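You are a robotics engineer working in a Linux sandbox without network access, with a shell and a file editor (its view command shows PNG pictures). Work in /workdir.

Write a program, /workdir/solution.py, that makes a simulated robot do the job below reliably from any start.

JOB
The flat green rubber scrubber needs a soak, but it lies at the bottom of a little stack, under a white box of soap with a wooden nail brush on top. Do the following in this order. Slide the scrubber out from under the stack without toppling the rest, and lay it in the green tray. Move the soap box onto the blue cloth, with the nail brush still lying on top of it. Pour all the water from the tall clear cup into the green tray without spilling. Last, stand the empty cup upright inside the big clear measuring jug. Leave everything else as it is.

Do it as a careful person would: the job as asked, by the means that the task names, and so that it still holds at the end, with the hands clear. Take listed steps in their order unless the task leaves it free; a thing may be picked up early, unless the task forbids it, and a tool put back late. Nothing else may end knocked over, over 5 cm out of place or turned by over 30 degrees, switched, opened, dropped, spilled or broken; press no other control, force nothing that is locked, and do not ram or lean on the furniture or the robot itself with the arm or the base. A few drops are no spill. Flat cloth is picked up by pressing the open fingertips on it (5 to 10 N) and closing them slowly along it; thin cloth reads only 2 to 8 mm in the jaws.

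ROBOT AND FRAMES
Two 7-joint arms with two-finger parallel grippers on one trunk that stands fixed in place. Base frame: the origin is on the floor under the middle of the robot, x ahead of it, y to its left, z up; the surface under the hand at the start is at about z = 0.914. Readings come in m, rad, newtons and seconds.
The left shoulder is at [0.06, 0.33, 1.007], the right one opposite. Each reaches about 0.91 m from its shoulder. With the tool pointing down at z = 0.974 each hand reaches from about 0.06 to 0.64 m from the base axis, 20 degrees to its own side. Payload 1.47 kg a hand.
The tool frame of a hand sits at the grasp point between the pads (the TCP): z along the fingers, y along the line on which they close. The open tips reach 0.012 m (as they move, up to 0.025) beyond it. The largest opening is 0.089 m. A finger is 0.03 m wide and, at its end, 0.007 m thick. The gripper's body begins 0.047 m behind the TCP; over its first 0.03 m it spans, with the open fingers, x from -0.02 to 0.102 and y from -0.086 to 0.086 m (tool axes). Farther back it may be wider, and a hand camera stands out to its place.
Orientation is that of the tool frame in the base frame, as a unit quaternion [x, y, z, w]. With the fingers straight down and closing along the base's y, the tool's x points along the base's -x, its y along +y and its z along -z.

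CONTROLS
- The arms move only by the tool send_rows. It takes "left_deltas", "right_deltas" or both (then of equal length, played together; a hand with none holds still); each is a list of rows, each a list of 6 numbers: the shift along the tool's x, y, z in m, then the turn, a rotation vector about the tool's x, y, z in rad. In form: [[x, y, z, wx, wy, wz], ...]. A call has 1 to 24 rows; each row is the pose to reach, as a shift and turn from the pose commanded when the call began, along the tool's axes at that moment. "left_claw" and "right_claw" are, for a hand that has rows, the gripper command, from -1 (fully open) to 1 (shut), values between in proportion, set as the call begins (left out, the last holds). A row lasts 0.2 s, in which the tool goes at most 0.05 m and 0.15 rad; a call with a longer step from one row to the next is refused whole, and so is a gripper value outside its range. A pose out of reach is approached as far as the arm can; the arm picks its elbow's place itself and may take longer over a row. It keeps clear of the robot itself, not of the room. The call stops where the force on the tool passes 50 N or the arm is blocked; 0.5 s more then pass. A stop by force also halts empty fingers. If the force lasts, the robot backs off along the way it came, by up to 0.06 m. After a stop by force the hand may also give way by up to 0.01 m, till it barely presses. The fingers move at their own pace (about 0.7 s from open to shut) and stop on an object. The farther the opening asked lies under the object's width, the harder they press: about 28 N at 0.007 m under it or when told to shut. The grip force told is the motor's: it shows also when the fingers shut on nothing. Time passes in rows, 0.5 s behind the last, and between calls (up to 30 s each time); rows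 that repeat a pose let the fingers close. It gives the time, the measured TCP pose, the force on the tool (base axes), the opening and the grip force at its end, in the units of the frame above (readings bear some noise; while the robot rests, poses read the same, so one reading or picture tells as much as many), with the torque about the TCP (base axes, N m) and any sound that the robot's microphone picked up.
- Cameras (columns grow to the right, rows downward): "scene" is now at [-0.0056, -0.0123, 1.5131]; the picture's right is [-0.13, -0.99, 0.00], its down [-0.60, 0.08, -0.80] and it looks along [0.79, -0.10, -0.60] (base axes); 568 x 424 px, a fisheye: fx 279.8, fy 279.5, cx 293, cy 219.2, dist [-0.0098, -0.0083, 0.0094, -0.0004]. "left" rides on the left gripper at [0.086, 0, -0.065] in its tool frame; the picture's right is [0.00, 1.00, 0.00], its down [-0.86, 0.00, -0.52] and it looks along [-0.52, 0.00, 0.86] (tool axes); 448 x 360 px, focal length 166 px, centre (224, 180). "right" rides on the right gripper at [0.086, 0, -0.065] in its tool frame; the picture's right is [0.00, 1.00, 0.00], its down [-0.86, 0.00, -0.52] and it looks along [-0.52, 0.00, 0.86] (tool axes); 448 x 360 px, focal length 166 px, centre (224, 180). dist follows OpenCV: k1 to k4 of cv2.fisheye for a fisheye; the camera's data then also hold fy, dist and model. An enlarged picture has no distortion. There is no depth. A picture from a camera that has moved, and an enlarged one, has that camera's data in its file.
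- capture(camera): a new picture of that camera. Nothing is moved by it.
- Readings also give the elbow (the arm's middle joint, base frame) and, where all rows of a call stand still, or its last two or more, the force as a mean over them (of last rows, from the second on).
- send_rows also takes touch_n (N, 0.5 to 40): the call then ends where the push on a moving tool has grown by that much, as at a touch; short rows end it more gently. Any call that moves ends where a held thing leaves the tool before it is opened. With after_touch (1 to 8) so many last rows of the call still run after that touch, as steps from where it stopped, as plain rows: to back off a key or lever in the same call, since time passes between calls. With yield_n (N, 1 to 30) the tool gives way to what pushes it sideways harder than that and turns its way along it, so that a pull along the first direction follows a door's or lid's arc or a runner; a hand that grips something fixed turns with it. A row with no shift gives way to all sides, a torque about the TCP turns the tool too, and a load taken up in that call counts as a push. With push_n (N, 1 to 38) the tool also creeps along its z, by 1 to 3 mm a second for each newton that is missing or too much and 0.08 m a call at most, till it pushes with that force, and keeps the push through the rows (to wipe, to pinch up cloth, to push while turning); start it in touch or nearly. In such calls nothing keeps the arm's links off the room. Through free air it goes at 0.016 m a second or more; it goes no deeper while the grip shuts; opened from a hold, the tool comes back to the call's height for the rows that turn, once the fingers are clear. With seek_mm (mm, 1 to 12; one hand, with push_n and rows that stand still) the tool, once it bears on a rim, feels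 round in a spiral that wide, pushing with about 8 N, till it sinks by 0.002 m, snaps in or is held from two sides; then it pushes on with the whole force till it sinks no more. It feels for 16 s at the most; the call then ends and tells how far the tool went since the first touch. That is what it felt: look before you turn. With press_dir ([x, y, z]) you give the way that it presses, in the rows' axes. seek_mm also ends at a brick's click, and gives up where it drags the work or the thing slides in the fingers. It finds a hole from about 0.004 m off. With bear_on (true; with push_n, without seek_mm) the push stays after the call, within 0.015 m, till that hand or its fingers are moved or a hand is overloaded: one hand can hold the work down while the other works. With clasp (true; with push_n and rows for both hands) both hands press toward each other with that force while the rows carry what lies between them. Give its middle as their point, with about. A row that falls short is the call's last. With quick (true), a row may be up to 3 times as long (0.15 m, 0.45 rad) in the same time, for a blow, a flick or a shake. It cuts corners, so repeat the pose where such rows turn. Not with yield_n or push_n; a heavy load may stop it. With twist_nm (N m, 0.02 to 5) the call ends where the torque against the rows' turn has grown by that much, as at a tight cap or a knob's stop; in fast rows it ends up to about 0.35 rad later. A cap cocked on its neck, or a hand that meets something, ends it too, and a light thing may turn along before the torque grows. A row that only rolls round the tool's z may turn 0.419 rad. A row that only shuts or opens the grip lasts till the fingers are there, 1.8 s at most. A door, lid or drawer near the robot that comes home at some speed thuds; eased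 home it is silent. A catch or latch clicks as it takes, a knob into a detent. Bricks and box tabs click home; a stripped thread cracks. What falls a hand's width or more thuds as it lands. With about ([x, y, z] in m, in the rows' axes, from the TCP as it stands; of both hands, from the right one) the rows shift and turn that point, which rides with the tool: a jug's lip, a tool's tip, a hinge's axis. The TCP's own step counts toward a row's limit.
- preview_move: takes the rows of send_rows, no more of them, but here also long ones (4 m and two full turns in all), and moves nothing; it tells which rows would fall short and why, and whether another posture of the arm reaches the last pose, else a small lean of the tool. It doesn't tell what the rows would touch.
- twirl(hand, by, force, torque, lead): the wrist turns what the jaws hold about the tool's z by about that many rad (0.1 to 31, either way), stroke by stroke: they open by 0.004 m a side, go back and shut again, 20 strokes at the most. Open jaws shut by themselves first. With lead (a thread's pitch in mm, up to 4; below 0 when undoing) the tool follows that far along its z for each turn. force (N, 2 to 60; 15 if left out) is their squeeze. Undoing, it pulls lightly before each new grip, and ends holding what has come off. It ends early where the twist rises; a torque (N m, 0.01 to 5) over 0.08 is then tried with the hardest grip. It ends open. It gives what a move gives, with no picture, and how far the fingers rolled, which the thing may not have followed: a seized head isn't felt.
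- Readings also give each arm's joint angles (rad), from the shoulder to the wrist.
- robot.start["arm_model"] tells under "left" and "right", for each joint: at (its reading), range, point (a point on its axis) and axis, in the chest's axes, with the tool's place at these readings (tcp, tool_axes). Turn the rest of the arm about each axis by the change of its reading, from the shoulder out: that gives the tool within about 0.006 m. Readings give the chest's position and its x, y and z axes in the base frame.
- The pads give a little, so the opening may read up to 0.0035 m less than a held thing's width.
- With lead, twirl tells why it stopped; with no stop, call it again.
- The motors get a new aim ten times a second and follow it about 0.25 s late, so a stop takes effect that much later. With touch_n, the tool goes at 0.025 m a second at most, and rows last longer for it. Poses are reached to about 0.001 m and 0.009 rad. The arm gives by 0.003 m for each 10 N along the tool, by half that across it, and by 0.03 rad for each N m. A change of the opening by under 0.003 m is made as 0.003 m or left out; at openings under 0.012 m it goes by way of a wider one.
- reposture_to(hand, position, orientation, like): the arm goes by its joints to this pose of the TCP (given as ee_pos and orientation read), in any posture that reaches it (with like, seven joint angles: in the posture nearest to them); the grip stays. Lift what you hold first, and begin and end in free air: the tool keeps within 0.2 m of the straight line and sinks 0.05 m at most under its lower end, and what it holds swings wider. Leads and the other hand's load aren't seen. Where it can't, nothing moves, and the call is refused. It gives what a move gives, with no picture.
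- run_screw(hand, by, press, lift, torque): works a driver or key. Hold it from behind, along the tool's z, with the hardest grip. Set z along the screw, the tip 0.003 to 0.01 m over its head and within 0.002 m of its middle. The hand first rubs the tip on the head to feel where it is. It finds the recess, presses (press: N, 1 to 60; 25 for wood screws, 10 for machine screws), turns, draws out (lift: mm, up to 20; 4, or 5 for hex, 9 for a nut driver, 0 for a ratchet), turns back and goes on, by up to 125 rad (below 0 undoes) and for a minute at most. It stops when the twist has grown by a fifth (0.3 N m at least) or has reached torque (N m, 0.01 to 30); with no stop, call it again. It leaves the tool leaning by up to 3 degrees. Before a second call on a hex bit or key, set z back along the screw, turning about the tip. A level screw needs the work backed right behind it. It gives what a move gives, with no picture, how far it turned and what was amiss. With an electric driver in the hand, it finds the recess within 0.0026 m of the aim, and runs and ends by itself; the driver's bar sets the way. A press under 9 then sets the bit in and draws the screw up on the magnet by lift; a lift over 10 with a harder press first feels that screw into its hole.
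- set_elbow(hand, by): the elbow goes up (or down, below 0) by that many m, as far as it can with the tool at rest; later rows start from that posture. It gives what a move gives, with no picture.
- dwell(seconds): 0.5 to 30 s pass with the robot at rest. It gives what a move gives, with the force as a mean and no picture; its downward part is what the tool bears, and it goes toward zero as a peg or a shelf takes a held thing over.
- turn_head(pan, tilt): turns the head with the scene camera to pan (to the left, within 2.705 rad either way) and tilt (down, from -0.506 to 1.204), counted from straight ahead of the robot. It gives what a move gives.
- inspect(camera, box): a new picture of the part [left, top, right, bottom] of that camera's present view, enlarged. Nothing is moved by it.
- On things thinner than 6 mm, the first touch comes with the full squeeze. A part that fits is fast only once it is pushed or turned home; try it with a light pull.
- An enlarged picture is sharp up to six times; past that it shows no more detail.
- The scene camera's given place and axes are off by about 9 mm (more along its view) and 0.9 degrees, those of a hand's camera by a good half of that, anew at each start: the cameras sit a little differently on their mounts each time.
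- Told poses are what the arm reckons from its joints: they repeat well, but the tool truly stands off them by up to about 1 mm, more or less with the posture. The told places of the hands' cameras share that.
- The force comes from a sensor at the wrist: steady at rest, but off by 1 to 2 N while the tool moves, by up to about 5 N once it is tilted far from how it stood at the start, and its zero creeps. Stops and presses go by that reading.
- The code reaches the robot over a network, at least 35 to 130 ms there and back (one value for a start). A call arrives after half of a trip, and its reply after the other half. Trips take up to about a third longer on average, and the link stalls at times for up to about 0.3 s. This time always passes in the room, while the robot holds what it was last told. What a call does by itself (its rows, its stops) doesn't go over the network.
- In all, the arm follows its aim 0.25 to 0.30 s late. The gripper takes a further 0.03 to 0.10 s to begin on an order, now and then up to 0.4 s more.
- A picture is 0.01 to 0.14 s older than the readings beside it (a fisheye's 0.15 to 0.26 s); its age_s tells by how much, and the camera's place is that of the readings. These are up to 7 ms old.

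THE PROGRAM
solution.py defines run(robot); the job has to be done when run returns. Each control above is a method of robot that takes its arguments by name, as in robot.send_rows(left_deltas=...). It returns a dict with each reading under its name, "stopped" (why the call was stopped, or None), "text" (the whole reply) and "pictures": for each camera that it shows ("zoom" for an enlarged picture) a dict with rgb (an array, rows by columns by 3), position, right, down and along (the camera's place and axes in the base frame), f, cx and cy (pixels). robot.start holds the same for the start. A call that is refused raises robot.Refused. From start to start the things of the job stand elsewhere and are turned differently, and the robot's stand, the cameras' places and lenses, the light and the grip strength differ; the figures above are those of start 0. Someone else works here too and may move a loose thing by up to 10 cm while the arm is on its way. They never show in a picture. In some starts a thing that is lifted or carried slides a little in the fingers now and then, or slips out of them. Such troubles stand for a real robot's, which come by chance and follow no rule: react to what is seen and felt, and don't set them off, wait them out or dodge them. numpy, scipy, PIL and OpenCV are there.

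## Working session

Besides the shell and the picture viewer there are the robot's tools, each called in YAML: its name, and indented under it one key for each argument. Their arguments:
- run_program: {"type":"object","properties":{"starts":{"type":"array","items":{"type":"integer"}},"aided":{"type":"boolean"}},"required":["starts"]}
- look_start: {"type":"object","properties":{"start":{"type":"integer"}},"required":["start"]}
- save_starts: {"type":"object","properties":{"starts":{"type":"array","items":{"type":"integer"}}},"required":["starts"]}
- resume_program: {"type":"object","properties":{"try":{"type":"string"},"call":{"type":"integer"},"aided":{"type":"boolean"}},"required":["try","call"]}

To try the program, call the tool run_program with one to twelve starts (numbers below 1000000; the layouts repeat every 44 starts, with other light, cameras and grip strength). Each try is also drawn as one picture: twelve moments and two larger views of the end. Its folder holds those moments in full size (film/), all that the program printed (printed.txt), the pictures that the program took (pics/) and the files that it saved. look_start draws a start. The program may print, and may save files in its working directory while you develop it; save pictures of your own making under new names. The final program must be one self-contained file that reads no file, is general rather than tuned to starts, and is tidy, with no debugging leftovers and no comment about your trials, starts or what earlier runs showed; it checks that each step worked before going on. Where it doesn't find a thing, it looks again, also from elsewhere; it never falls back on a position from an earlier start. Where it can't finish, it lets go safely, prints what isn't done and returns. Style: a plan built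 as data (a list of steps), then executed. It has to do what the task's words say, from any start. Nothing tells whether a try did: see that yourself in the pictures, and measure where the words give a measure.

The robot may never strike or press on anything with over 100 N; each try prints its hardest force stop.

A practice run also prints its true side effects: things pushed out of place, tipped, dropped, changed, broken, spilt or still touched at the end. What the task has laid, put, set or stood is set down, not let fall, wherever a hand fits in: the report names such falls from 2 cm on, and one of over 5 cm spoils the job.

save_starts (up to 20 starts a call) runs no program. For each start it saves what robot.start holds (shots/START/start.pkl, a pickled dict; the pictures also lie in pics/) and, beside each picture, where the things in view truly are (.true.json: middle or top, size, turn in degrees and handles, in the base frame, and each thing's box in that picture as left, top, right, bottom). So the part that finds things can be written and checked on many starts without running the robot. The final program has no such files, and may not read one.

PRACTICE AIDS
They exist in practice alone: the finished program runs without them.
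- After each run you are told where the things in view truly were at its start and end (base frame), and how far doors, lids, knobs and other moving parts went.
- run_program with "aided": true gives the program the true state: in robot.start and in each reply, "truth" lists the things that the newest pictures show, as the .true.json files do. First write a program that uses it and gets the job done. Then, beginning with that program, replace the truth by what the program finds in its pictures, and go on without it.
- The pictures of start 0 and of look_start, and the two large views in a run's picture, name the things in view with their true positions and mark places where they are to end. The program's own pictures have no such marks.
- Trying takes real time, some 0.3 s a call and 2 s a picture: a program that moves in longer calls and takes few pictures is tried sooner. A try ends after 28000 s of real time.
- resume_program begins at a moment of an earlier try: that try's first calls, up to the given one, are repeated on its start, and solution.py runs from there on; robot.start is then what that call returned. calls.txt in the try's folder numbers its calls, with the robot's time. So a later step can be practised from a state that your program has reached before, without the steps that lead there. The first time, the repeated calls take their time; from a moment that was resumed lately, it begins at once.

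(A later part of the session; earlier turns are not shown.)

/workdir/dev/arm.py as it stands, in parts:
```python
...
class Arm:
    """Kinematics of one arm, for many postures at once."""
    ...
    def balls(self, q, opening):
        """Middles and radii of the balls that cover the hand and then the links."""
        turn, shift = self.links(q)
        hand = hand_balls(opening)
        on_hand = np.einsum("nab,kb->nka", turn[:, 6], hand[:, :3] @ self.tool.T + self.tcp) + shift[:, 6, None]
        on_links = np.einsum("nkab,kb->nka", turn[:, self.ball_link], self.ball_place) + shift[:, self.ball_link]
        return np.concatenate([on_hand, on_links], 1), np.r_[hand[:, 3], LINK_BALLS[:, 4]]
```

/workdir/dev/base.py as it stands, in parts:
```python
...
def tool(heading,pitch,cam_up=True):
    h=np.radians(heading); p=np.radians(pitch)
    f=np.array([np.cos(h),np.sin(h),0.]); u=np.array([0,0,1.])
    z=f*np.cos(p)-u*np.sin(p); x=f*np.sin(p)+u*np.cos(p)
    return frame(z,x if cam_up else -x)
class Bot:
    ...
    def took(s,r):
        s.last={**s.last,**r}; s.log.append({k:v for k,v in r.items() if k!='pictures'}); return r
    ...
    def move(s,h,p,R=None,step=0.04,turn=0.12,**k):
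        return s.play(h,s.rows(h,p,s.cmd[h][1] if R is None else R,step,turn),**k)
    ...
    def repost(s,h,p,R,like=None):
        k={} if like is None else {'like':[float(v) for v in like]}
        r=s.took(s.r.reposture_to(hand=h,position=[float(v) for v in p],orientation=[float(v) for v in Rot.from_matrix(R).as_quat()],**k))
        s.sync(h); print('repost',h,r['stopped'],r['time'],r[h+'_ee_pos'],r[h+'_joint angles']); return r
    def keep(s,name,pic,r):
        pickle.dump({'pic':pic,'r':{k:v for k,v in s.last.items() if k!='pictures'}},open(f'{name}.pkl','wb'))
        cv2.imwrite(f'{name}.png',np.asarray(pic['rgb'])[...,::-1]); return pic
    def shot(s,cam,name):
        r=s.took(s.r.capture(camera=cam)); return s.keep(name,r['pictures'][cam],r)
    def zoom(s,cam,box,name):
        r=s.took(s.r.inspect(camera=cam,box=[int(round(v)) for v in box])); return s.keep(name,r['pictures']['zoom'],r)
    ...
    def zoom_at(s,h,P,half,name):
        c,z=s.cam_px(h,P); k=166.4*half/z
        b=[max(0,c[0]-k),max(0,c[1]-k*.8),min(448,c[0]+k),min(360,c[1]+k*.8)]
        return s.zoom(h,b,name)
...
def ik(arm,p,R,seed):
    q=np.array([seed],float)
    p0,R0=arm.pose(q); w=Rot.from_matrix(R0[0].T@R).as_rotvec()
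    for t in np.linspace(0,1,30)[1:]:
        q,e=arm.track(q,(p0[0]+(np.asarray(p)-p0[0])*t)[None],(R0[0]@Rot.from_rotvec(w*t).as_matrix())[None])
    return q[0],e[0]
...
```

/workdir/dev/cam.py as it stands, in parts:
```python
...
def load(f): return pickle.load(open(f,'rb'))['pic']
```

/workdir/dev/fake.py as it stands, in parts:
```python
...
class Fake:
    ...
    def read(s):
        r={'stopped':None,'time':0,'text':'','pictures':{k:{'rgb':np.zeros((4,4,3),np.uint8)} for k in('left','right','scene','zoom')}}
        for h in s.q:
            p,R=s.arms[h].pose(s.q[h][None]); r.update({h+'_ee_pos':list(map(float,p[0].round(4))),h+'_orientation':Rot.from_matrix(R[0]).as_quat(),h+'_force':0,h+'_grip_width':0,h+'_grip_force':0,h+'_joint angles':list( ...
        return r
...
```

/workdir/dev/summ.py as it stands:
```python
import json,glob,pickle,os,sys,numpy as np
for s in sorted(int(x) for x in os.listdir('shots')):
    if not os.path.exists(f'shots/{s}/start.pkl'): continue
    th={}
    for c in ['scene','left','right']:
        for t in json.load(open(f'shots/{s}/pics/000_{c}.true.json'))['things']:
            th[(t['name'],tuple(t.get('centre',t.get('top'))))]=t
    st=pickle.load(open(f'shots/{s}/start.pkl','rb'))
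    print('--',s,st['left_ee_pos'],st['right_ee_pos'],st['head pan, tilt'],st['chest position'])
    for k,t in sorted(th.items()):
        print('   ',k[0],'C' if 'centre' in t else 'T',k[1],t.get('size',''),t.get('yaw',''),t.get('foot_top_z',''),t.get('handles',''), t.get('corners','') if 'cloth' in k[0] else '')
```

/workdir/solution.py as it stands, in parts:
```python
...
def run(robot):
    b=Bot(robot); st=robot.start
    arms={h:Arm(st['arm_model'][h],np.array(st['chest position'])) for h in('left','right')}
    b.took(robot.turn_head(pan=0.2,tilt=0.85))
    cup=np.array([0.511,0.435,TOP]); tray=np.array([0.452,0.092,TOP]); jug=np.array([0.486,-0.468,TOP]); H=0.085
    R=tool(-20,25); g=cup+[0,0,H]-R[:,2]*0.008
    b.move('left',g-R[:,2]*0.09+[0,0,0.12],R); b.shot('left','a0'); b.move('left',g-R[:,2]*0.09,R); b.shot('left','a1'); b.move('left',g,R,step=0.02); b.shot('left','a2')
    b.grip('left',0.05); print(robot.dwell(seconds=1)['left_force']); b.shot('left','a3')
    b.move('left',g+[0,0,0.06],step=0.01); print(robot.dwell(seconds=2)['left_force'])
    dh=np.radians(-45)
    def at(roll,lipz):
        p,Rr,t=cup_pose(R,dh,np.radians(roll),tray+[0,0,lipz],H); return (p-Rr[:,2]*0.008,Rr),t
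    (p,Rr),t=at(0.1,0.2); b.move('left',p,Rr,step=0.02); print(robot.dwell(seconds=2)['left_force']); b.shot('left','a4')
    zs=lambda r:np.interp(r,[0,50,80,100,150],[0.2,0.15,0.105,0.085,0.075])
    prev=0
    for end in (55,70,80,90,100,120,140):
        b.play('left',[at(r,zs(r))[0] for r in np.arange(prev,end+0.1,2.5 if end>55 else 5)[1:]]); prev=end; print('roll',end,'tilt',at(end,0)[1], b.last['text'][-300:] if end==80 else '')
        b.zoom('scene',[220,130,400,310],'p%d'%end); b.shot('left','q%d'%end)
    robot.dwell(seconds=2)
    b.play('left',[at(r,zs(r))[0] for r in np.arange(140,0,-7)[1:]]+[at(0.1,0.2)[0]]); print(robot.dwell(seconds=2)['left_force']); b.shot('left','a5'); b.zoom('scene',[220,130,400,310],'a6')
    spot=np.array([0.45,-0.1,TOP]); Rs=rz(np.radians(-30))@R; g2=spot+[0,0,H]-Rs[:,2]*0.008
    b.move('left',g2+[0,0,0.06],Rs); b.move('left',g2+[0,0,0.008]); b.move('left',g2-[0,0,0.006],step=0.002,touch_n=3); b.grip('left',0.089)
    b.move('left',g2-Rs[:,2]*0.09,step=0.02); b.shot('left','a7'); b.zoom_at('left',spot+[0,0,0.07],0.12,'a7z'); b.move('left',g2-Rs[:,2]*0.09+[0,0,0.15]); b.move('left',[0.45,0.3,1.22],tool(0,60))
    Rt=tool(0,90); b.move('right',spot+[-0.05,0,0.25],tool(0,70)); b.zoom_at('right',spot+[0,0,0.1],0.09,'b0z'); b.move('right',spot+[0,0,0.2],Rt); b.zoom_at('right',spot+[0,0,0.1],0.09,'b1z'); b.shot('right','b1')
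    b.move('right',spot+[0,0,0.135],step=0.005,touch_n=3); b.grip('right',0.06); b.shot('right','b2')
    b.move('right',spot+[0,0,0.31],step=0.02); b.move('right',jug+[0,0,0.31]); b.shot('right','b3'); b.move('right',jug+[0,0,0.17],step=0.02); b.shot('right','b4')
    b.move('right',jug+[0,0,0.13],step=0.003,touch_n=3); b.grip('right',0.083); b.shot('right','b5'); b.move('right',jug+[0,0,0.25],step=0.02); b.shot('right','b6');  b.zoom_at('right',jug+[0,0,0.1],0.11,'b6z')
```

View /workdir/tmp/m1.png

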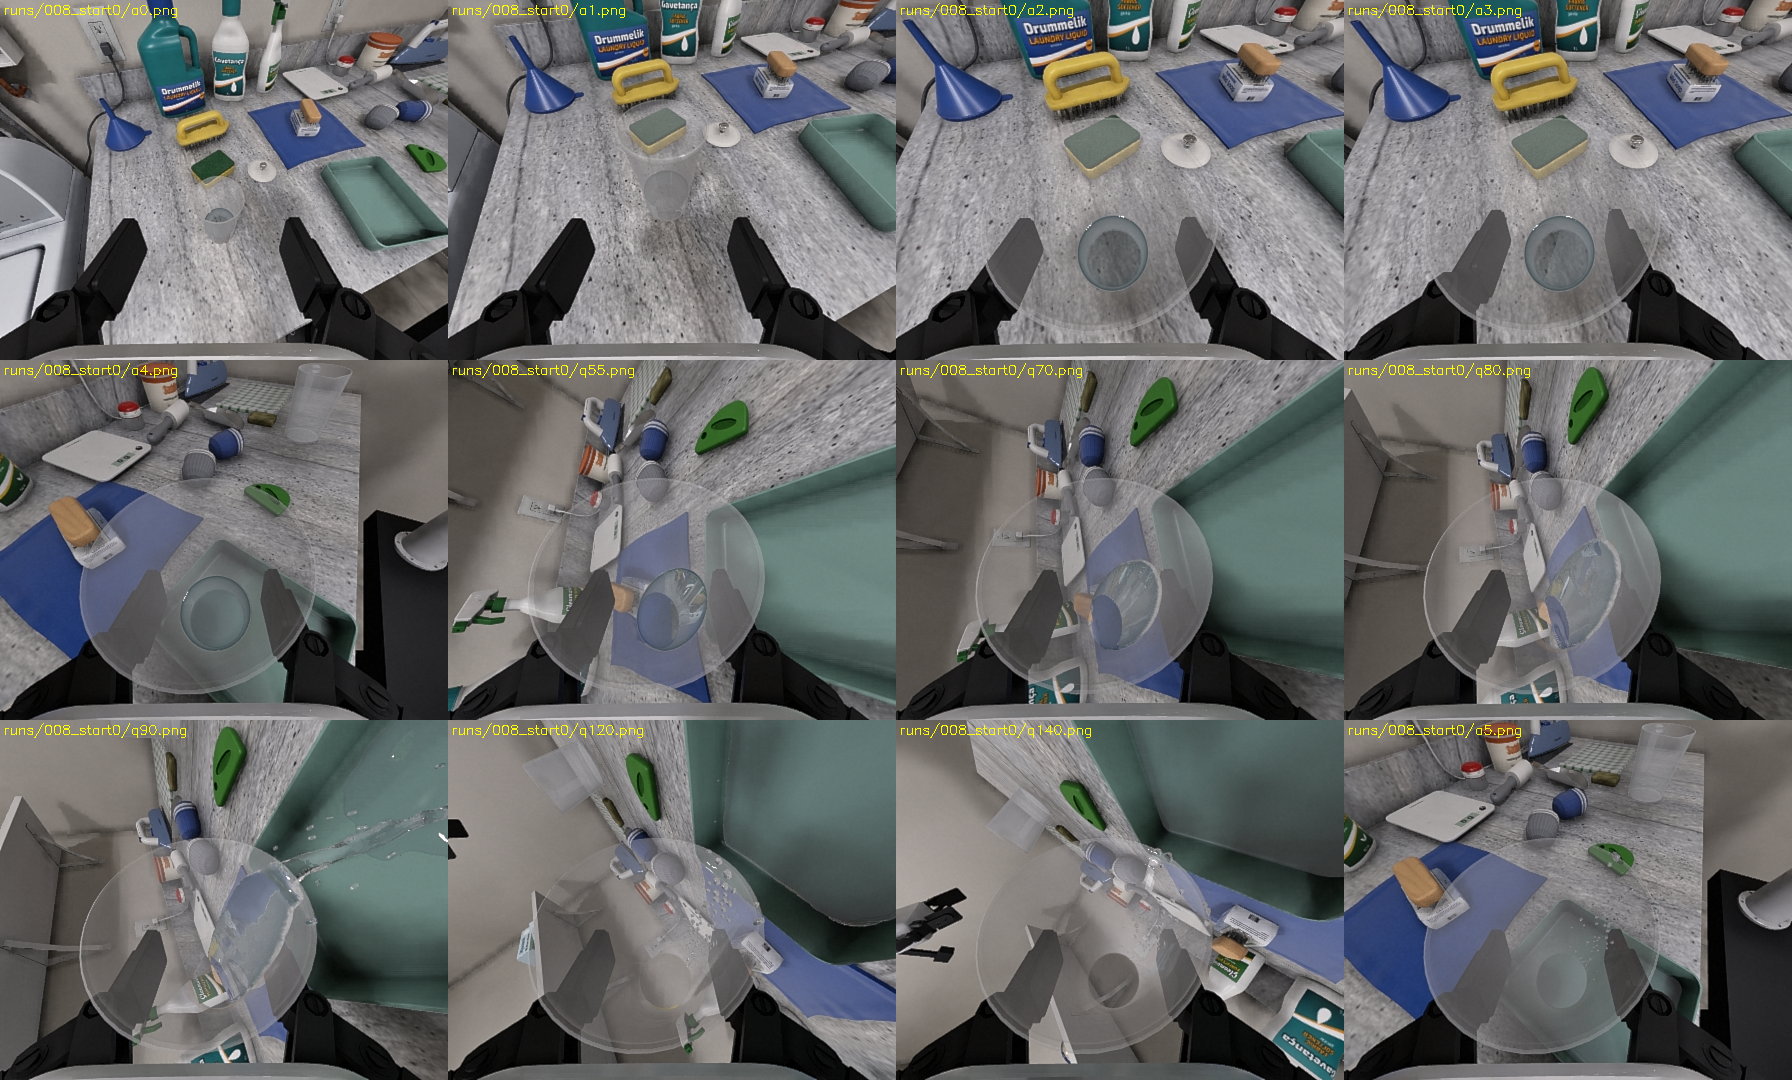

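View /workdir/tmp/m2.png

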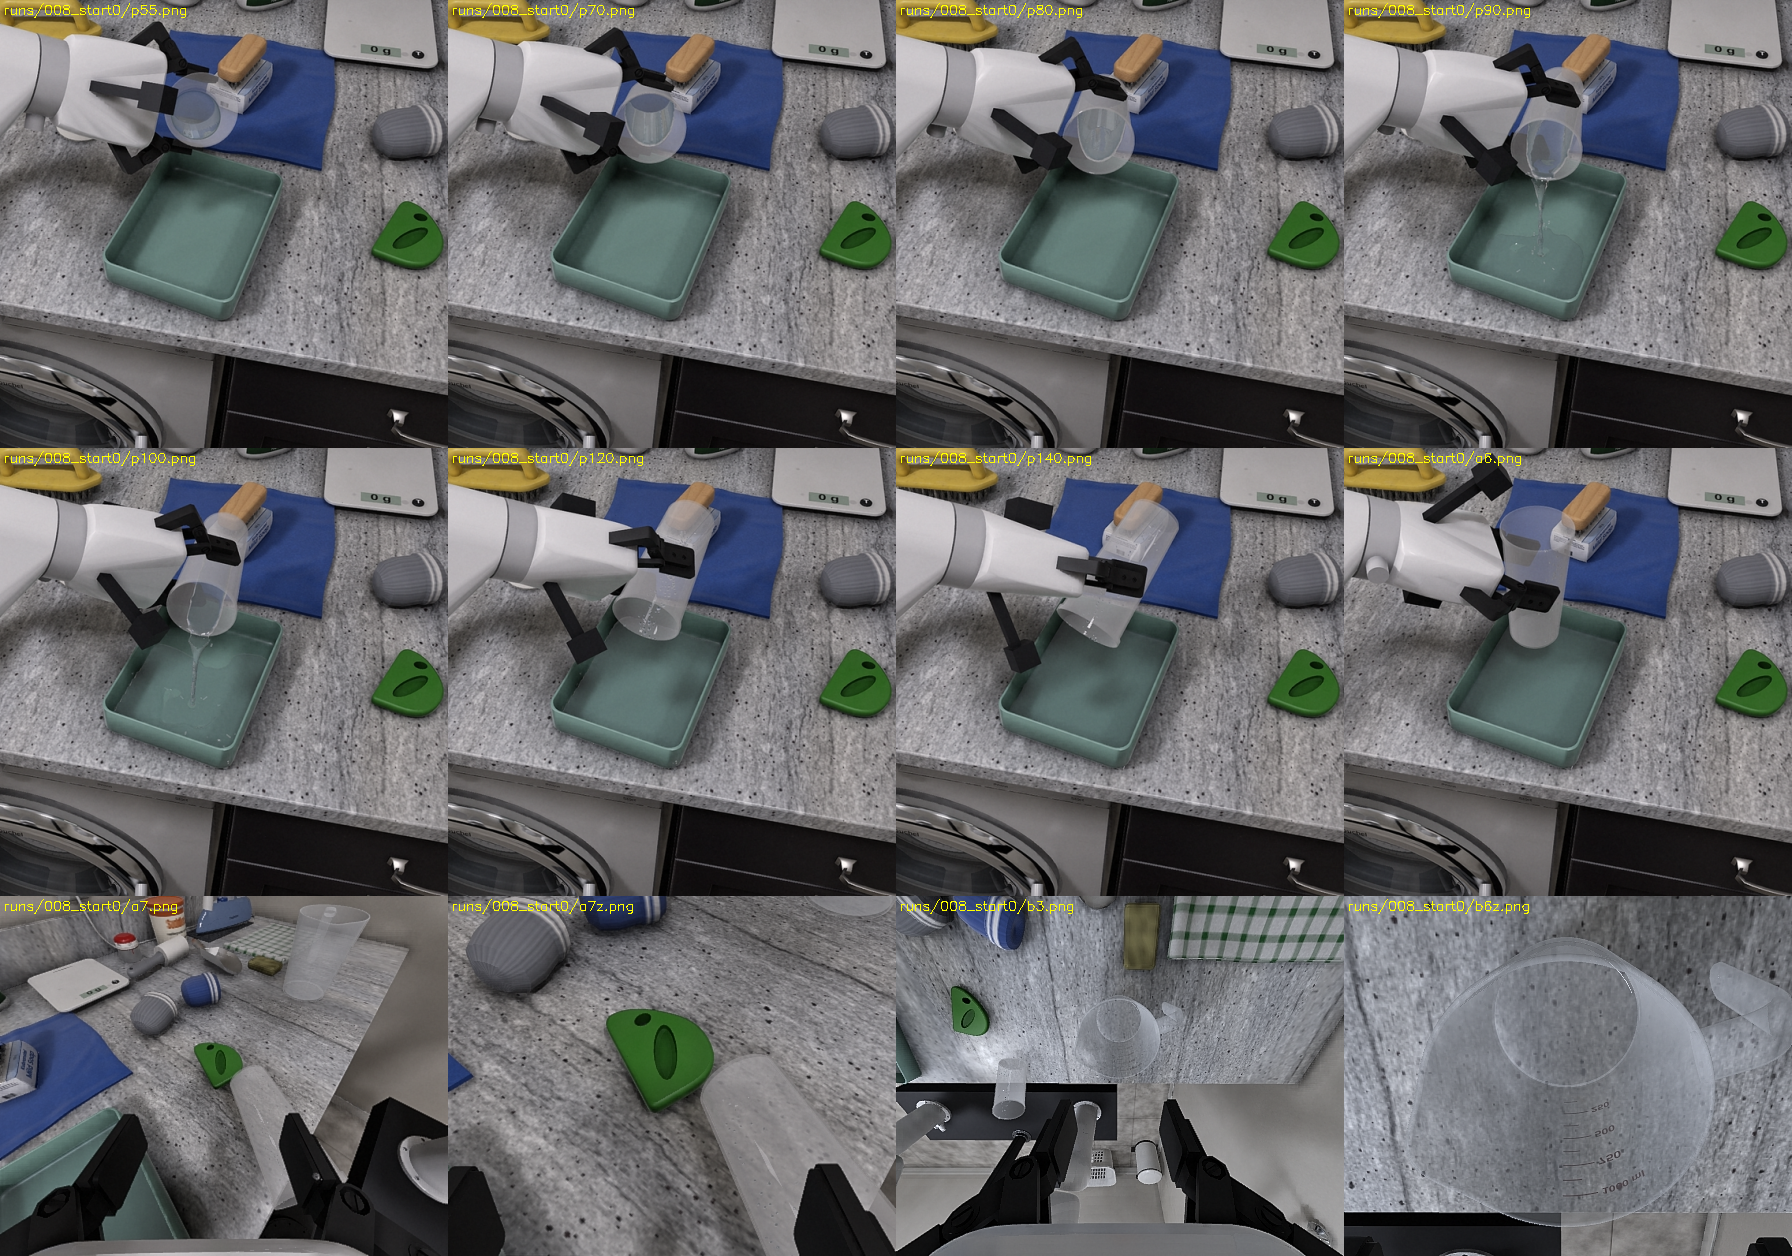

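```bash
cd /workdir; python3 dev/summ.py | grep -E -- "^--|cup|jug|soap|tray|cloth" | cut -c1-150 | awk '{printf "%s\n",$0}' | python3 -c "
import sys,re
cur=None
for l in sys.stdin:
    if l.startswith('--'): print(); print(l.split()[1],end=': '); continue
    m=re.match(r'\s+(.*?) ([CT]) \((.*?)\) (\[.*?\])? ?(\S*)',l)
    p=[float(v) for v in m.group(3).split(',')]
    print(m.group(1).split()[-1],'(%.2f,%.2f)'%(p[0],p[1]),m.group(5) if m.group(1).split()[-1] in('tray','jug','box') else '',end=' ')
"; python3 - <<'E'
import json
for t in json.load(open('/workdir/shots/0/pics/000_scene.true.json'))['things']: print(t)
E
```

```text
0: cloth (0.73,0.08)  jug (0.49,-0.47) -70.0 jug (0.49,-0.48) -70.0 tray (0.45,0.09) 169.0 tray (0.45,0.09) 169.0 box (0.51,-0.15) -90.0 cup (0.51,0.43)  
1: cloth (0.73,0.13)  jug (0.62,-0.78) 154.0 tray (0.41,0.10) 65.0 tray (0.41,0.10) 65.0 box (0.51,-0.10) -90.0 cup (0.38,0.36)  
2: cloth (0.78,0.13)  jug (0.48,-0.48) 92.0 tray (0.47,0.21) 84.0 tray (0.47,0.21) 84.0 box (0.56,-0.10) -90.0 cup (0.44,0.48)  
3: cloth (0.73,0.08)  jug (0.51,-0.37) 135.0 jug (0.50,-0.36) 135.0 tray (0.51,0.08) 87.0 tray (0.51,0.08) 87.0 box (0.51,-0.15) -90.0 cup (0.36,0.15)  
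4: cloth (0.78,0.08)  jug (0.56,-0.39) 163.0 tray (0.48,0.13) 58.0 tray (0.48,0.13) 58.0 box (0.56,-0.15) -90.0 cup (0.49,0.37)  
5: cloth (0.73,0.08)  jug (0.46,-0.45) 58.0 jug (0.47,-0.44) 58.0 tray (0.44,0.12) 29.0 tray (0.44,0.12) 29.0 box (0.51,-0.15) -90.0 cup (0.38,0.46)  
8: cloth (0.73,0.03)  jug (0.45,-0.47) -97.0 jug (0.45,-0.49) -97.0 tray (0.42,0.05) -82.0 tray (0.42,0.05) -82.0 box (0.51,-0.20) -90.0 cup (0.43,0.23)  
9: cloth (0.73,0.03)  jug (0.38,-0.46) 102.0 jug (0.38,-0.44) 102.0 tray (0.49,0.07) 93.0 tray (0.49,0.07) 93.0 box (0.51,-0.20) -90.0 cup (0.45,0.25)  
10: cloth (0.78,0.08)  jug (0.46,-0.44) 12.0 tray (0.50,0.12) 73.0 tray (0.50,0.12) 73.0 box (0.56,-0.15) -90.0 cup (0.48,0.33)  
11: cloth (0.73,0.08)  jug (0.49,-0.48) -84.0 tray (0.43,0.19) 133.0 tray (0.43,0.19) 133.0 box (0.51,-0.15) -90.0 cup (0.55,0.42)  
12: cloth (0.73,0.08)  jug (0.43,-0.54) 9.0 tray (0.41,0.12) -145.0 tray (0.41,0.12) -145.0 box (0.51,-0.15) -90.0 cup (0.44,0.38)  
13: cloth (0.68,0.08)  jug (0.42,-0.38) -23.0 jug (0.43,-0.38) -23.0 tray (0.39,0.18) -117.0 tray (0.39,0.18) -117.0 box (0.46,-0.15) -90.0 cup (0.42,0.48)  
14: cloth (0.78,0.13)  jug (0.43,-0.50) -106.0 jug (0.43,-0.51) -106.0 tray (0.52,0.12) -11.0 tray (0.52,0.12) -11.0 box (0.56,-0.10) -90.0 cup (0.58,0.59)  
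15: cloth (0.73,0.08)  jug (0.44,-0.53) -24.0 tray (0.47,0.15) -86.0 tray (0.47,0.15) -86.0 box (0.51,-0.15) -90.0 cup (0.52,0.39)  
16: cloth (0.73,0.13)  jug (0.40,-0.44) 72.0 tray (0.40,0.20) 80.0 tray (0.40,0.20) 80.0 box (0.51,-0.10) -90.0 cup (0.40,0.54)  
17: cloth (0.73,0.08)  jug (0.49,-0.38) -9.0 jug (0.51,-0.38) -9.0 tray (0.44,0.10) -105.0 tray (0.44,0.10) -105.0 box (0.51,-0.15) -90.0 cup (0.50,0.50)  
18: cloth (0.78,0.08)  jug (0.55,-0.31) -139.0 jug (0.54,-0.32) -139.0 tray (0.43,0.13) 87.0 tray (0.43,0.13) 87.0 box (0.56,-0.15) -90.0 cup (0.46,0.51)  
19: cloth (0.73,0.03)  jug (0.41,-0.54) 116.0 tray (0.42,0.10) 25.0 tray (0.42,0.10) 25.0 box (0.51,-0.20) -90.0 cup (0.49,0.47)  {'name': 'silicone scrubber', 'centre': [0.5, -0.149, 0.921], 'size': [0.079, 0.095, 0.014], 'yaw': -90.0, 'tilt': 0, 'foot_top_z': [0.914, 0.928], 'box': [306, 276, 333, 287]}
{'name': 'peg tray', 'top': [0.452, 0.092, 0.918], 'size': [0.194, 0.144], 'yaw': 169.0}
{'name': 'soap box', 'centre': [0.509, -0.155, 0.944], 'size': [0.092, 0.062, 0.034], 'yaw': -90.0, 'tilt': 0, 'foot_top_z': [0.927, 0.961], 'box': [302, 258, 340, 279]}
{'name': 'face cloth', 'centre': [0.731, 0.078, 0.917], 'corners': [[0.858, -0.054, 0.916], [0.862, 0.209, 0.919], [0.596, 0.216, 0.918], [0.593, -0.046, 0.917]], 'top_z': 0.919, 'own_corners': [[0.596, 0.216, 0.918], [0.593, -0.046, 0.917], [0.858, -0.054, 0.916], [0.862, 0.209, 0.919]], 'lies_open': 1.0, 'box': [193, 205, 279, 262]}
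{'name': 'tall plastic cup', 'centre': [0.511, 0.435, 0.987], 'size': [0.074, 0.072, 0.145], 'yaw': 37.0, 'tilt': 0, 'foot_top_z': [0.914, 1.059], 'box': [93, 241, 132, 291]}
{'name': 'peg tray', 'centre': [0.452, 0.092, 0.934], 'size': [0.2, 0.15, 0.04], 'yaw': 169.0, 'tilt': 0, 'foot_top_z': [0.914, 0.954], 'box': [190, 257, 266, 331]}
{'name': 'jug', 'top': [0.486, -0.468, 0.918], 'size': [0.072, 0.072], 'yaw': -70.0}
{'name': 'nail brush', 'centre': [0.509, -0.155, 0.978], 'size': [0.095, 0.036, 0.034], 'yaw': -90.0, 'tilt': 0, 'foot_top_z': [0.961, 0.995], 'box': [303, 246, 340, 265]}
{'name': 'striped sport socks', 'centre': [0.66, -0.15, 0.941], 'corners': [[0.7, -0.173, 0.936], [0.671, -0.109, 0.945], [0.625, -0.126, 0.945], [0.644, -0.193, 0.936]], 'top_z': 0.971, 'box': [296, 218, 324, 243]}
{'name': 'striped sport socks', 'centre': [0.65, -0.27, 0.941], 'corners': [[0.688, -0.252, 0.945], [0.646, -0.228, 0.945], [0.607, -0.285, 0.936], [0.658, -0.315, 0.936]], 'top_z': 0.971, 'box': [332, 219, 360, 241]}
{'name': 'measuring jug', 'centre': [0.491, -0.482, 0.986], 'size': [0.173, 0.12, 0.145], 'yaw': -70.0, 'tilt': 0, 'foot_top_z': [0.914, 1.059], 'handles': [[0.519, -0.557, 0.994]], 'box': [403, 215, 452, 277]}
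```

```bash
cd /workdir; cat > dev/x7.py <<'E'
TOP=0.914
def cam_pose(c,R): return np.asarray(c)-R@[0.086,0,-0.065],R
def run(robot):
    b=Bot(robot); st=robot.start
    arms={h:Arm(st['arm_model'][h],np.array(st['chest position'])) for h in('left','right')}
    for c in('left','right','scene'): b.keep('s_'+c,st['pictures'][c],st)
    for h,s in(('left',1),('right',-1)):
        q,e=ik(arms[h],[0.45,s*0.3,1.22],tool(0,60),[0,-0.62,0,2.07,0,1.18,0]); b.repost(h,[0.45,s*0.3,1.22],tool(0,60),q)
    b.took(robot.turn_head(pan=0,tilt=0.85))
    b.shot('scene','g'); T=list(b.last['truth'])
    for i,box in enumerate(([70,130,230,290],[213,130,373,290],[356,130,516,290])): b.zoom('scene',box,'gz%d'%i)
    pickle.dump(T,open('truth.pkl','wb'))
    find=lambda n:np.array([t for t in T if n in t['name'] and 'centre' in t][0]['centre'])
    for h,s,name in(('left',1,'cup'),('right',-1,'jug')):
        try: P=find(name)
        except Exception: P=np.array([0.5,s*0.4,0.98])
        b.shot(h,h+'0'); b.zoom_at(h,P,0.12,h+'0z')
        for i,(c,head,pitch) in enumerate((((0.53,0.45,1.27),40,60),((0.53,0.12,1.27),-40,60)),1):
            b.move(h,*cam_pose([c[0],s*c[1],c[2]],tool(s*head,pitch))); b.shot(h,h+str(i))
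            if i==1: b.zoom_at(h,P,0.12,h+'1z')
            else: b.zoom_at(h,find('soap'),0.09,h+'2z')
        P[1]=np.clip(P[1],-0.6,0.65)
        b.move(h,*cam_pose([P[0]-0.13,P[1],1.25],tool(0,35))); b.zoom_at(h,P,0.12,h+'3z')
        b.move(h,*cam_pose([P[0]+0.03,P[1],1.25],tool(0,60))); b.zoom_at(h,P,0.12,h+'4z')
        b.move(h,[0.45,s*0.3,1.22],tool(0,60))
E
cat dev/base.py dev/arm.py dev/x7.py > solution.py
python3 - <<'E'
import pickle,numpy as np
exec(open('/workdir/solution.py').read())
st=pickle.load(open('/workdir/shots/0/start.pkl','rb'))
for h,s in(('left',1),('right',-1)):
    a=Arm(st['arm_model'][h],np.array(st['chest position']))
    q0,e=ik(a,[0.45,s*0.3,1.22],tool(0,60),[0,-0.62,0,2.07,0,1.18,0]); print(q0.round(2),e,a.low,a.high)
    for c,R in(((0.53,s*0.45,1.27),tool(s*40,60)),((0.53,s*.12,1.27),tool(-s*40,60)),((0.23,s*0.15,1.25),tool(0,35)),((0.23,s*0.4,1.25),tool(0,35)),((0.45,s*0.59,1.25),tool(0,35))):
        p,R=cam_pose(c,R); q,e=ik(a,p,R,q0); c_,r=a.balls(q[None],0.089); print(p.round(2),q.round(2),round(e,4),(c_[0,:,2]-r)[c_[0,:,0]>0.25].min().round(3))
E
```

```text
[ 0.01 -0.62  0.06  2.07  0.    1.18  0.07] 3.5960142237591935e-09 [-3.05433 -2.02458 -3.05433 -0.05236 -3.05433 -1.65806 -3.05433] [3.05433 2.05949 3.05433 3.15905 3.05433 3.10669 3.05433]
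[0.5  0.42 1.17] [-0.31 -0.43  0.18  2.05 -0.23  1.08  0.63] 0.0 1.154
[0.5  0.15 1.17] [ 0.31 -0.37  0.01  2.02  0.23  1.01 -0.46] 0.0 1.154Traceback (most recent call last):
  File "<stdin>", line 8, in <module>
    return umr_minimum(a, axis, None, out, keepdims, initial, where)
ValueError: zero-size array to reduction operation minimum which has no identity
```

```bash
cd /workdir; sed -i 's/\[P\[0\]-0.13,P\[1\],1.25\],tool(0,35)/[max(P[0]-0.13,0.3),P[1],1.25],tool(0,45)/' dev/x7.py; cat dev/base.py dev/arm.py dev/x7.py > solution.py
```

```text
(no output)
```

run_program:
  starts: [0,1,2,3,4,8,9,13,14,16,17,18]
  aided: true

```text
start 0: the program ran to its end; ended at 34 s after 33 calls; force stops 0; side effects: none; picture: runs/009_start0/film.png
truly, at the start (base frame, m): silicone scrubber middle [0.5, -0.149, 0.921], turned -90.0 degrees; peg tray top [0.452, 0.092, 0.918], turned 169.0 degrees; soap box middle [0.509, -0.155, 0.944], turned -90.0 degrees; face cloth middle [0.731, 0.078, 0.917], its own corners [[0.596, 0.216, 0.918], [0.593, -0.046, 0.917], [0.858, -0.054, 0.916], [0.862, 0.209, 0.919]], 100% lying open; tall plastic cup middle [0.511, 0.435, 0.987], turned 37.0 degrees; peg tray middle [0.452, 0.092, 0.934], turned 169.0 degrees; jug top [0.486, -0.468, 0.918], turned -70.0 degrees; nail brush middle [0.509, -0.155, 0.978], turned -90.0 degrees; striped sport socks middle [0.66, -0.15, 0.941]; striped sport socks middle [0.65, -0.27, 0.941]; measuring jug middle [0.491, -0.482, 0.986], turned -70.0 degrees
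truly, at the end (base frame, m): silicone scrubber middle [0.5, -0.149, 0.921], turned -90.0 degrees; peg tray top [0.452, 0.092, 0.918], turned 169.0 degrees; soap box middle [0.509, -0.155, 0.944], turned -90.0 degrees; face cloth middle [0.731, 0.078, 0.917], its own corners [[0.596, 0.216, 0.918], [0.593, -0.046, 0.917], [0.858, -0.054, 0.916], [0.862, 0.209, 0.919]], 100% lying open; tall plastic cup middle [0.511, 0.435, 0.987], turned 37.0 degrees; peg tray middle [0.452, 0.092, 0.934], turned 169.0 degrees; jug top [0.486, -0.468, 0.918], turned -70.0 degrees; nail brush middle [0.509, -0.155, 0.978], turned -90.0 degrees; measuring jug middle [0.491, -0.482, 0.986], turned -70.0 degrees; striped sport socks middle [0.65, -0.27, 0.941]; sink stopper middle [0.62, 0.28, 0.928], turned -90.0 degrees; sponge middle [0.66, 0.4, 0.93]; striped sport socks middle [0.66, -0.15, 0.941]; worn sponge middle [0.624, -0.505, 0.925]; scrubbing brush middle [0.79, 0.383, 0.956], turned -82.0 degrees
truly, parts that move: tumble dryer program dial turns from 0 (shut) to 315 (open) degrees: 0 at the start, 0 to 0 on the way, 0 at the end; tumble dryer water tank slides from 0 (shut) to 200 (open) mm: 0 at the start, 0 to 0 on the way, 0 at the end; top drawer slides from 0 (shut) to 420 (open) mm: 0 at the start, 0 to 0 on the way, 0 at the end; kitchen scale tare button slides from 0 (shut) to 2 (open) mm: -0 at the start, -0 to -0 on the way, -0 at the end
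repost left None 3.7 [0.4505, 0.3002, 1.2198] [-0.01, -0.62, 0.072, 2.063, 0.01, 1.178, 0.059]
repost right None 7.4 [0.4501, -0.3003, 1.2205] [0.019, -0.62, 0.052, 2.061, -0.002, 1.18, 0.068]
left t 11.4 at [0.4977, 0.4229, 1.1714] err [-0.1 -0.1  0.7] F [-0.2, -0.1, 0.3] w 0.0887 0.1 q [-0.323, -0.438, 0.188, 2.054, -0.218, 1.072, 0.62]
left t 14.6 at [0.4972, 0.1468, 1.1716] err [-0.6 -0.2  0.9] F [-0.2, -0.3, -0.6] w 0.0887 0.1 q [0.283, -0.374, 0.03, 2.021, 0.237, 1.009, -0.469]
left t 17.2 at [0.3654, 0.4349, 1.1429] err [-0.8 -0.1 -0.3] F [-0.7, -0.7, -1.0] w 0.0887 0.1 q [-0.162, -1.136, -0.234, 2.658, 0.049, 0.852, -0.365]
left t 19.6 at [0.4984, 0.4354, 1.1523] err [-0.6  0.4  1.6] F [-0.9, -0.2, -0.3] w 0.0887 0.1 q [-0.073, -0.476, -0.176, 2.157, 0.059, 0.942, -0.276]
left t 21.9 at [0.4496, 0.3004, 1.22] err [-0.4  0.4  0. ] F [-0.7, 0.2, -0.6] w 0.0887 0.0 q [-0.045, -0.63, 0.091, 2.072, 0.038, 1.169, 0.033]
right t 24.3 at [0.4979, -0.4235, 1.1707] err [ 0.1 -0.5 -0. ] F [-0.9, 0.5, -0.2] w 0.0887 0.0 q [-0.295, -0.431, 0.168, 2.051, -0.23, 1.079, 0.637]
right t 27.6 at [0.4977, -0.1465, 1.1699] err [-0.1  0.5 -0.8] F [-0.8, 0.6, -0.3] w 0.0887 0.1 q [0.304, -0.368, 0.014, 2.019, 0.223, 1.007, -0.454]
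right t 30.4 at [0.346, -0.4822, 1.143] err [-0.2 -0.2 -0.2] F [-1.8, 1.2, 0.3] w 0.0887 0.1 q [-0.18, -1.133, -0.368, 2.615, -0.003, 0.899, -0.473]
right t 31.9 at [0.479, -0.482, 1.1504] err [-0.   0.  -0.3] F [-1.2, 0.7, 0.1] w 0.0887 0.1 q [-0.042, -0.497, -0.305, 2.157, 0.033, 0.963, -0.36]
right t 33.7 at [0.4501, -0.2993, 1.2188] err [ 0.1  0.7 -1.2] F [-0.9, 1.0, 0.0] w 0.0887 0.0 q [-0.017, -0.628, 0.079, 2.075, 0.014, 1.166, 0.063]

start 1: the program ran to its end; ended at 33 s after 33 calls; force stops 0; side effects: none; picture: runs/009_start1/film.png
truly, at the start (base frame, m): silicone scrubber middle [0.501, -0.099, 0.921], turned -90.0 degrees; peg tray top [0.414, 0.1, 0.918], turned 65.0 degrees; soap box middle [0.509, -0.105, 0.944], turned -90.0 degrees; face cloth middle [0.731, 0.128, 0.917], its own corners [[0.596, 0.266, 0.918], [0.593, 0.004, 0.917], [0.858, -0.004, 0.916], [0.862, 0.259, 0.919]], 100% lying open; tall plastic cup middle [0.38, 0.359, 0.987], turned -27.0 degrees; peg tray middle [0.414, 0.1, 0.934], turned 65.0 degrees; jug top [0.617, -0.775, 0.969], turned 154.0 degrees; nail brush middle [0.509, -0.105, 0.978], turned -90.0 degrees; striped sport socks middle [0.65, -0.22, 0.941]; worn sponge middle [0.629, -0.452, 0.925]; striped sport socks middle [0.66, -0.1, 0.941]
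truly, at the end (base frame, m): silicone scrubber middle [0.501, -0.099, 0.921], turned -90.0 degrees; peg tray top [0.414, 0.1, 0.918], turned 65.0 degrees; soap box middle [0.509, -0.105, 0.944], turned -90.0 degrees; face cloth middle [0.731, 0.128, 0.917], its own corners [[0.596, 0.266, 0.918], [0.593, 0.004, 0.917], [0.858, -0.004, 0.916], [0.862, 0.259, 0.919]], 100% lying open; tall plastic cup middle [0.38, 0.359, 0.987], turned -27.0 degrees; peg tray middle [0.414, 0.1, 0.934], turned 65.0 degrees; jug top [0.617, -0.775, 0.969], turned 154.0 degrees; nail brush middle [0.509, -0.105, 0.978], turned -90.0 degrees; sink stopper middle [0.62, 0.33, 0.928], turned -90.0 degrees; striped sport socks middle [0.65, -0.22, 0.941]; worn sponge middle [0.629, -0.452, 0.925]; sponge middle [0.66, 0.45, 0.93]; striped sport socks middle [0.66, -0.1, 0.941]; powder scoop middle [0.77, -0.4, 0.935], turned -10.0 degrees
truly, parts that move: tumble dryer program dial turns from 0 (shut) to 315 (open) degrees: 0 at the start, 0 to 0 on the way, 0 at the end; tumble dryer water tank slides from 0 (shut) to 200 (open) mm: 0 at the start, 0 to 0 on the way, 0 at the end; top drawer slides from 0 (shut) to 420 (open) mm: 0 at the start, 0 to 0 on the way, 0 at the end; kitchen scale tare button slides from 0 (shut) to 2 (open) mm: -0 at the start, -0 to -0 on the way, -0 at the end
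repost left None 3.7 [0.4503, 0.3001, 1.2199] [0.003, -0.623, 0.063, 2.065, 0.003, 1.175, 0.061]
repost right None 7.0 [0.4496, -0.3001, 1.2194] [0.007, -0.621, 0.063, 2.065, 0.0, 1.178, 0.065]
left t 10.7 at [0.4973, 0.4232, 1.171] err [-0.5  0.2  0.3] F [-0.4, 0.0, 0.7] w 0.0888 0.1 q [-0.311, -0.436, 0.182, 2.053, -0.225, 1.077, 0.634]
left t 14.0 at [0.4979, 0.1463, 1.1712] err [ 0.1 -0.7  0.5] F [0.6, 0.1, 0.8] w 0.0888 0.1 q [0.288, -0.367, 0.026, 2.012, 0.23, 1.016, -0.457]
left t 16.5 at [0.2844, 0.3587, 1.1429] err [-0.8 -0.3 -0.3] F [0.7, 0.4, 0.6] w 0.0888 0.0 q [-0.112, -1.546, -0.073, 2.742, 0.035, 1.164, -0.141]
left t 18.6 at [0.3666, 0.3592, 1.1516] err [-1.4  0.2  0.9] F [0.4, 0.2, 0.6] w 0.0888 0.0 q [-0.086, -0.979, -0.033, 2.445, 0.035, 1.152, -0.115]
left t 20.3 at [0.4489, 0.3001, 1.2204] err [-1.1  0.1  0.4] F [0.3, 0.4, 0.1] w 0.0888 0.0 q [-0.075, -0.63, 0.108, 2.066, 0.056, 1.178, 0.024]
right t 22.3 at [0.4983, -0.4228, 1.1712] err [0.5 0.2 0.5] F [0.2, 0.8, 0.7] w 0.0888 0.1 q [-0.307, -0.433, 0.175, 2.051, -0.218, 1.075, 0.634]
right t 25.6 at [0.4989, -0.1462, 1.1729] err [1.1 0.8 2.2] F [0.0, -0.5, 0.3] w 0.0888 0.1 q [0.291, -0.367, 0.021, 2.011, 0.232, 1.012, -0.461]
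right t 28.2 at [0.3553, -0.4, 1.1426] err [ 0.1 -0.  -0.6] F [0.4, 0.0, 0.5] w 0.0888 0.1 q [-0.141, -1.223, -0.148, 2.697, 0.049, 0.894, -0.26]
right t 30.5 at [0.488, -0.3996, 1.1515] err [-0.   0.4  0.8] F [-0.2, 0.1, 0.6] w 0.0888 0.0 q [-0.082, -0.536, -0.096, 2.208, 0.052, 0.946, -0.19]
right t 32.8 at [0.4509, -0.3, 1.2208] err [0.9 0.  0.8] F [-0.1, 0.2, 0.7] w 0.0888 0.1 q [-0.058, -0.625, 0.099, 2.065, 0.045, 1.171, 0.037]

start 2: the program ran to its end; ended at 34 s after 33 calls; force stops 0; side effects: none; picture: runs/009_start2/film.png
truly, at the start (base frame, m): silicone scrubber middle [0.55, -0.099, 0.921], turned -90.0 degrees; peg tray top [0.475, 0.213, 0.918], turned 84.0 degrees; soap box middle [0.559, -0.105, 0.944], turned -90.0 degrees; face cloth middle [0.781, 0.128, 0.917], its own corners [[0.646, 0.266, 0.918], [0.643, 0.004, 0.917], [0.908, -0.004, 0.916], [0.912, 0.259, 0.919]], 100% lying open; tall plastic cup middle [0.443, 0.484, 0.987], turned 35.0 degrees; peg tray middle [0.475, 0.213, 0.934], turned 84.0 degrees; jug top [0.479, -0.48, 0.918], turned 92.0 degrees; nail brush middle [0.559, -0.105, 0.978], turned -90.0 degrees
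truly, at the end (base frame, m): silicone scrubber middle [0.55, -0.099, 0.921], turned -90.0 degrees; peg tray top [0.475, 0.213, 0.918], turned 84.0 degrees; soap box middle [0.559, -0.105, 0.944], turned -90.0 degrees; face cloth middle [0.781, 0.128, 0.917], its own corners [[0.646, 0.266, 0.918], [0.643, 0.004, 0.917], [0.908, -0.004, 0.916], [0.912, 0.259, 0.919]], 100% lying open; tall plastic cup middle [0.443, 0.484, 0.987], turned 35.0 degrees; peg tray middle [0.475, 0.213, 0.934], turned 84.0 degrees; jug top [0.479, -0.48, 0.918], turned 92.0 degrees; measuring jug middle [0.478, -0.465, 0.986], turned 92.0 degrees; nail brush middle [0.559, -0.105, 0.978], turned -90.0 degrees; sink stopper middle [0.67, 0.33, 0.928], turned -90.0 degrees; striped sport socks middle [0.7, -0.22, 0.941]; worn sponge middle [0.674, -0.455, 0.925]; sponge middle [0.71, 0.45, 0.93]; striped sport socks middle [0.71, -0.1, 0.941]
truly, parts that move: tumble dryer program dial turns from 0 (shut) to 315 (open) degrees: 0 at the start, 0 to 0 on the way, 0 at the end; tumble dryer water tank slides from 0 (shut) to 200 (open) mm: 0 at the start, 0 to 0 on the way, 0 at the end; top drawer slides from 0 (shut) to 420 (open) mm: 0 at the start, 0 to 0 on the way, 0 at the end
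repost left None 3.8 [0.4495, 0.3001, 1.2198] [0.024, -0.621, 0.051, 2.065, -0.01, 1.178, 0.075]
repost right None 7.3 [0.4496, -0.3003, 1.2201] [-0.003, -0.625, 0.068, 2.066, 0.007, 1.175, 0.061]
left t 11.2 at [0.4989, 0.4225, 1.1709] err [ 1.1 -0.5  0.2] F [0.0, -0.1, 0.5] w 0.0888 0.1 q [-0.283, -0.426, 0.159, 2.046, -0.232, 1.082, 0.634]
left t 14.7 at [0.4988, 0.1461, 1.1713] err [ 1.  -0.9  0.6] F [0.1, 0.1, -0.1] w 0.0888 0.1 q [0.312, -0.365, 0.007, 2.014, 0.223, 1.011, -0.456]
left t 17.7 at [0.2987, 0.4839, 1.143] err [ 0.5 -0.1 -0.2] F [0.4, -0.2, 0.3] w 0.0888 0.0 q [-0.234, -1.286, -0.401, 2.632, -0.037, 1.047, -0.499]
left t 19.4 at [0.4323, 0.4835, 1.1498] err [ 1.3 -0.5 -0.9] F [0.3, 0.0, -0.2] w 0.0888 0.0 q [-0.073, -0.646, -0.311, 2.25, 0.0, 1.023, -0.37]
left t 21.2 at [0.4503, 0.2999, 1.2198] err [ 0.3 -0.1 -0.2] F [0.5, 0.4, 0.3] w 0.0888 0.0 q [-0.035, -0.625, 0.086, 2.066, 0.028, 1.173, 0.049]
right t 23.3 at [0.4985, -0.4227, 1.1705] err [ 0.7  0.3 -0.2] F [-0.7, -0.7, 0.1] w 0.0888 0.0 q [-0.316, -0.428, 0.185, 2.046, -0.216, 1.082, 0.627]
right t 26.5 at [0.4976, -0.146, 1.1713] err [-0.2  1.   0.6] F [0.0, -0.2, 0.0] w 0.0888 0.0 q [0.281, -0.367, 0.028, 2.011, 0.244, 1.019, -0.468]
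right t 29.4 at [0.3332, -0.4645, 1.1425] err [ 0.   0.5 -0.7] F [-1.0, -1.0, -0.7] w 0.0888 0.1 q [-0.202, -1.201, -0.323, 2.644, 0.009, 0.949, -0.445]
right t 31.7 at [0.4654, -0.4651, 1.15] err [-0.6 -0.1 -0.7] F [-0.9, 0.2, -0.9] w 0.0888 0.0 q [-0.072, -0.555, -0.257, 2.204, 0.038, 0.979, -0.339]
right t 34.3 at [0.4509, -0.3006, 1.2203] err [ 0.9 -0.6  0.3] F [-0.4, -0.5, -0.2] w 0.0888 0.0 q [-0.04, -0.62, 0.086, 2.059, 0.035, 1.178, 0.038]

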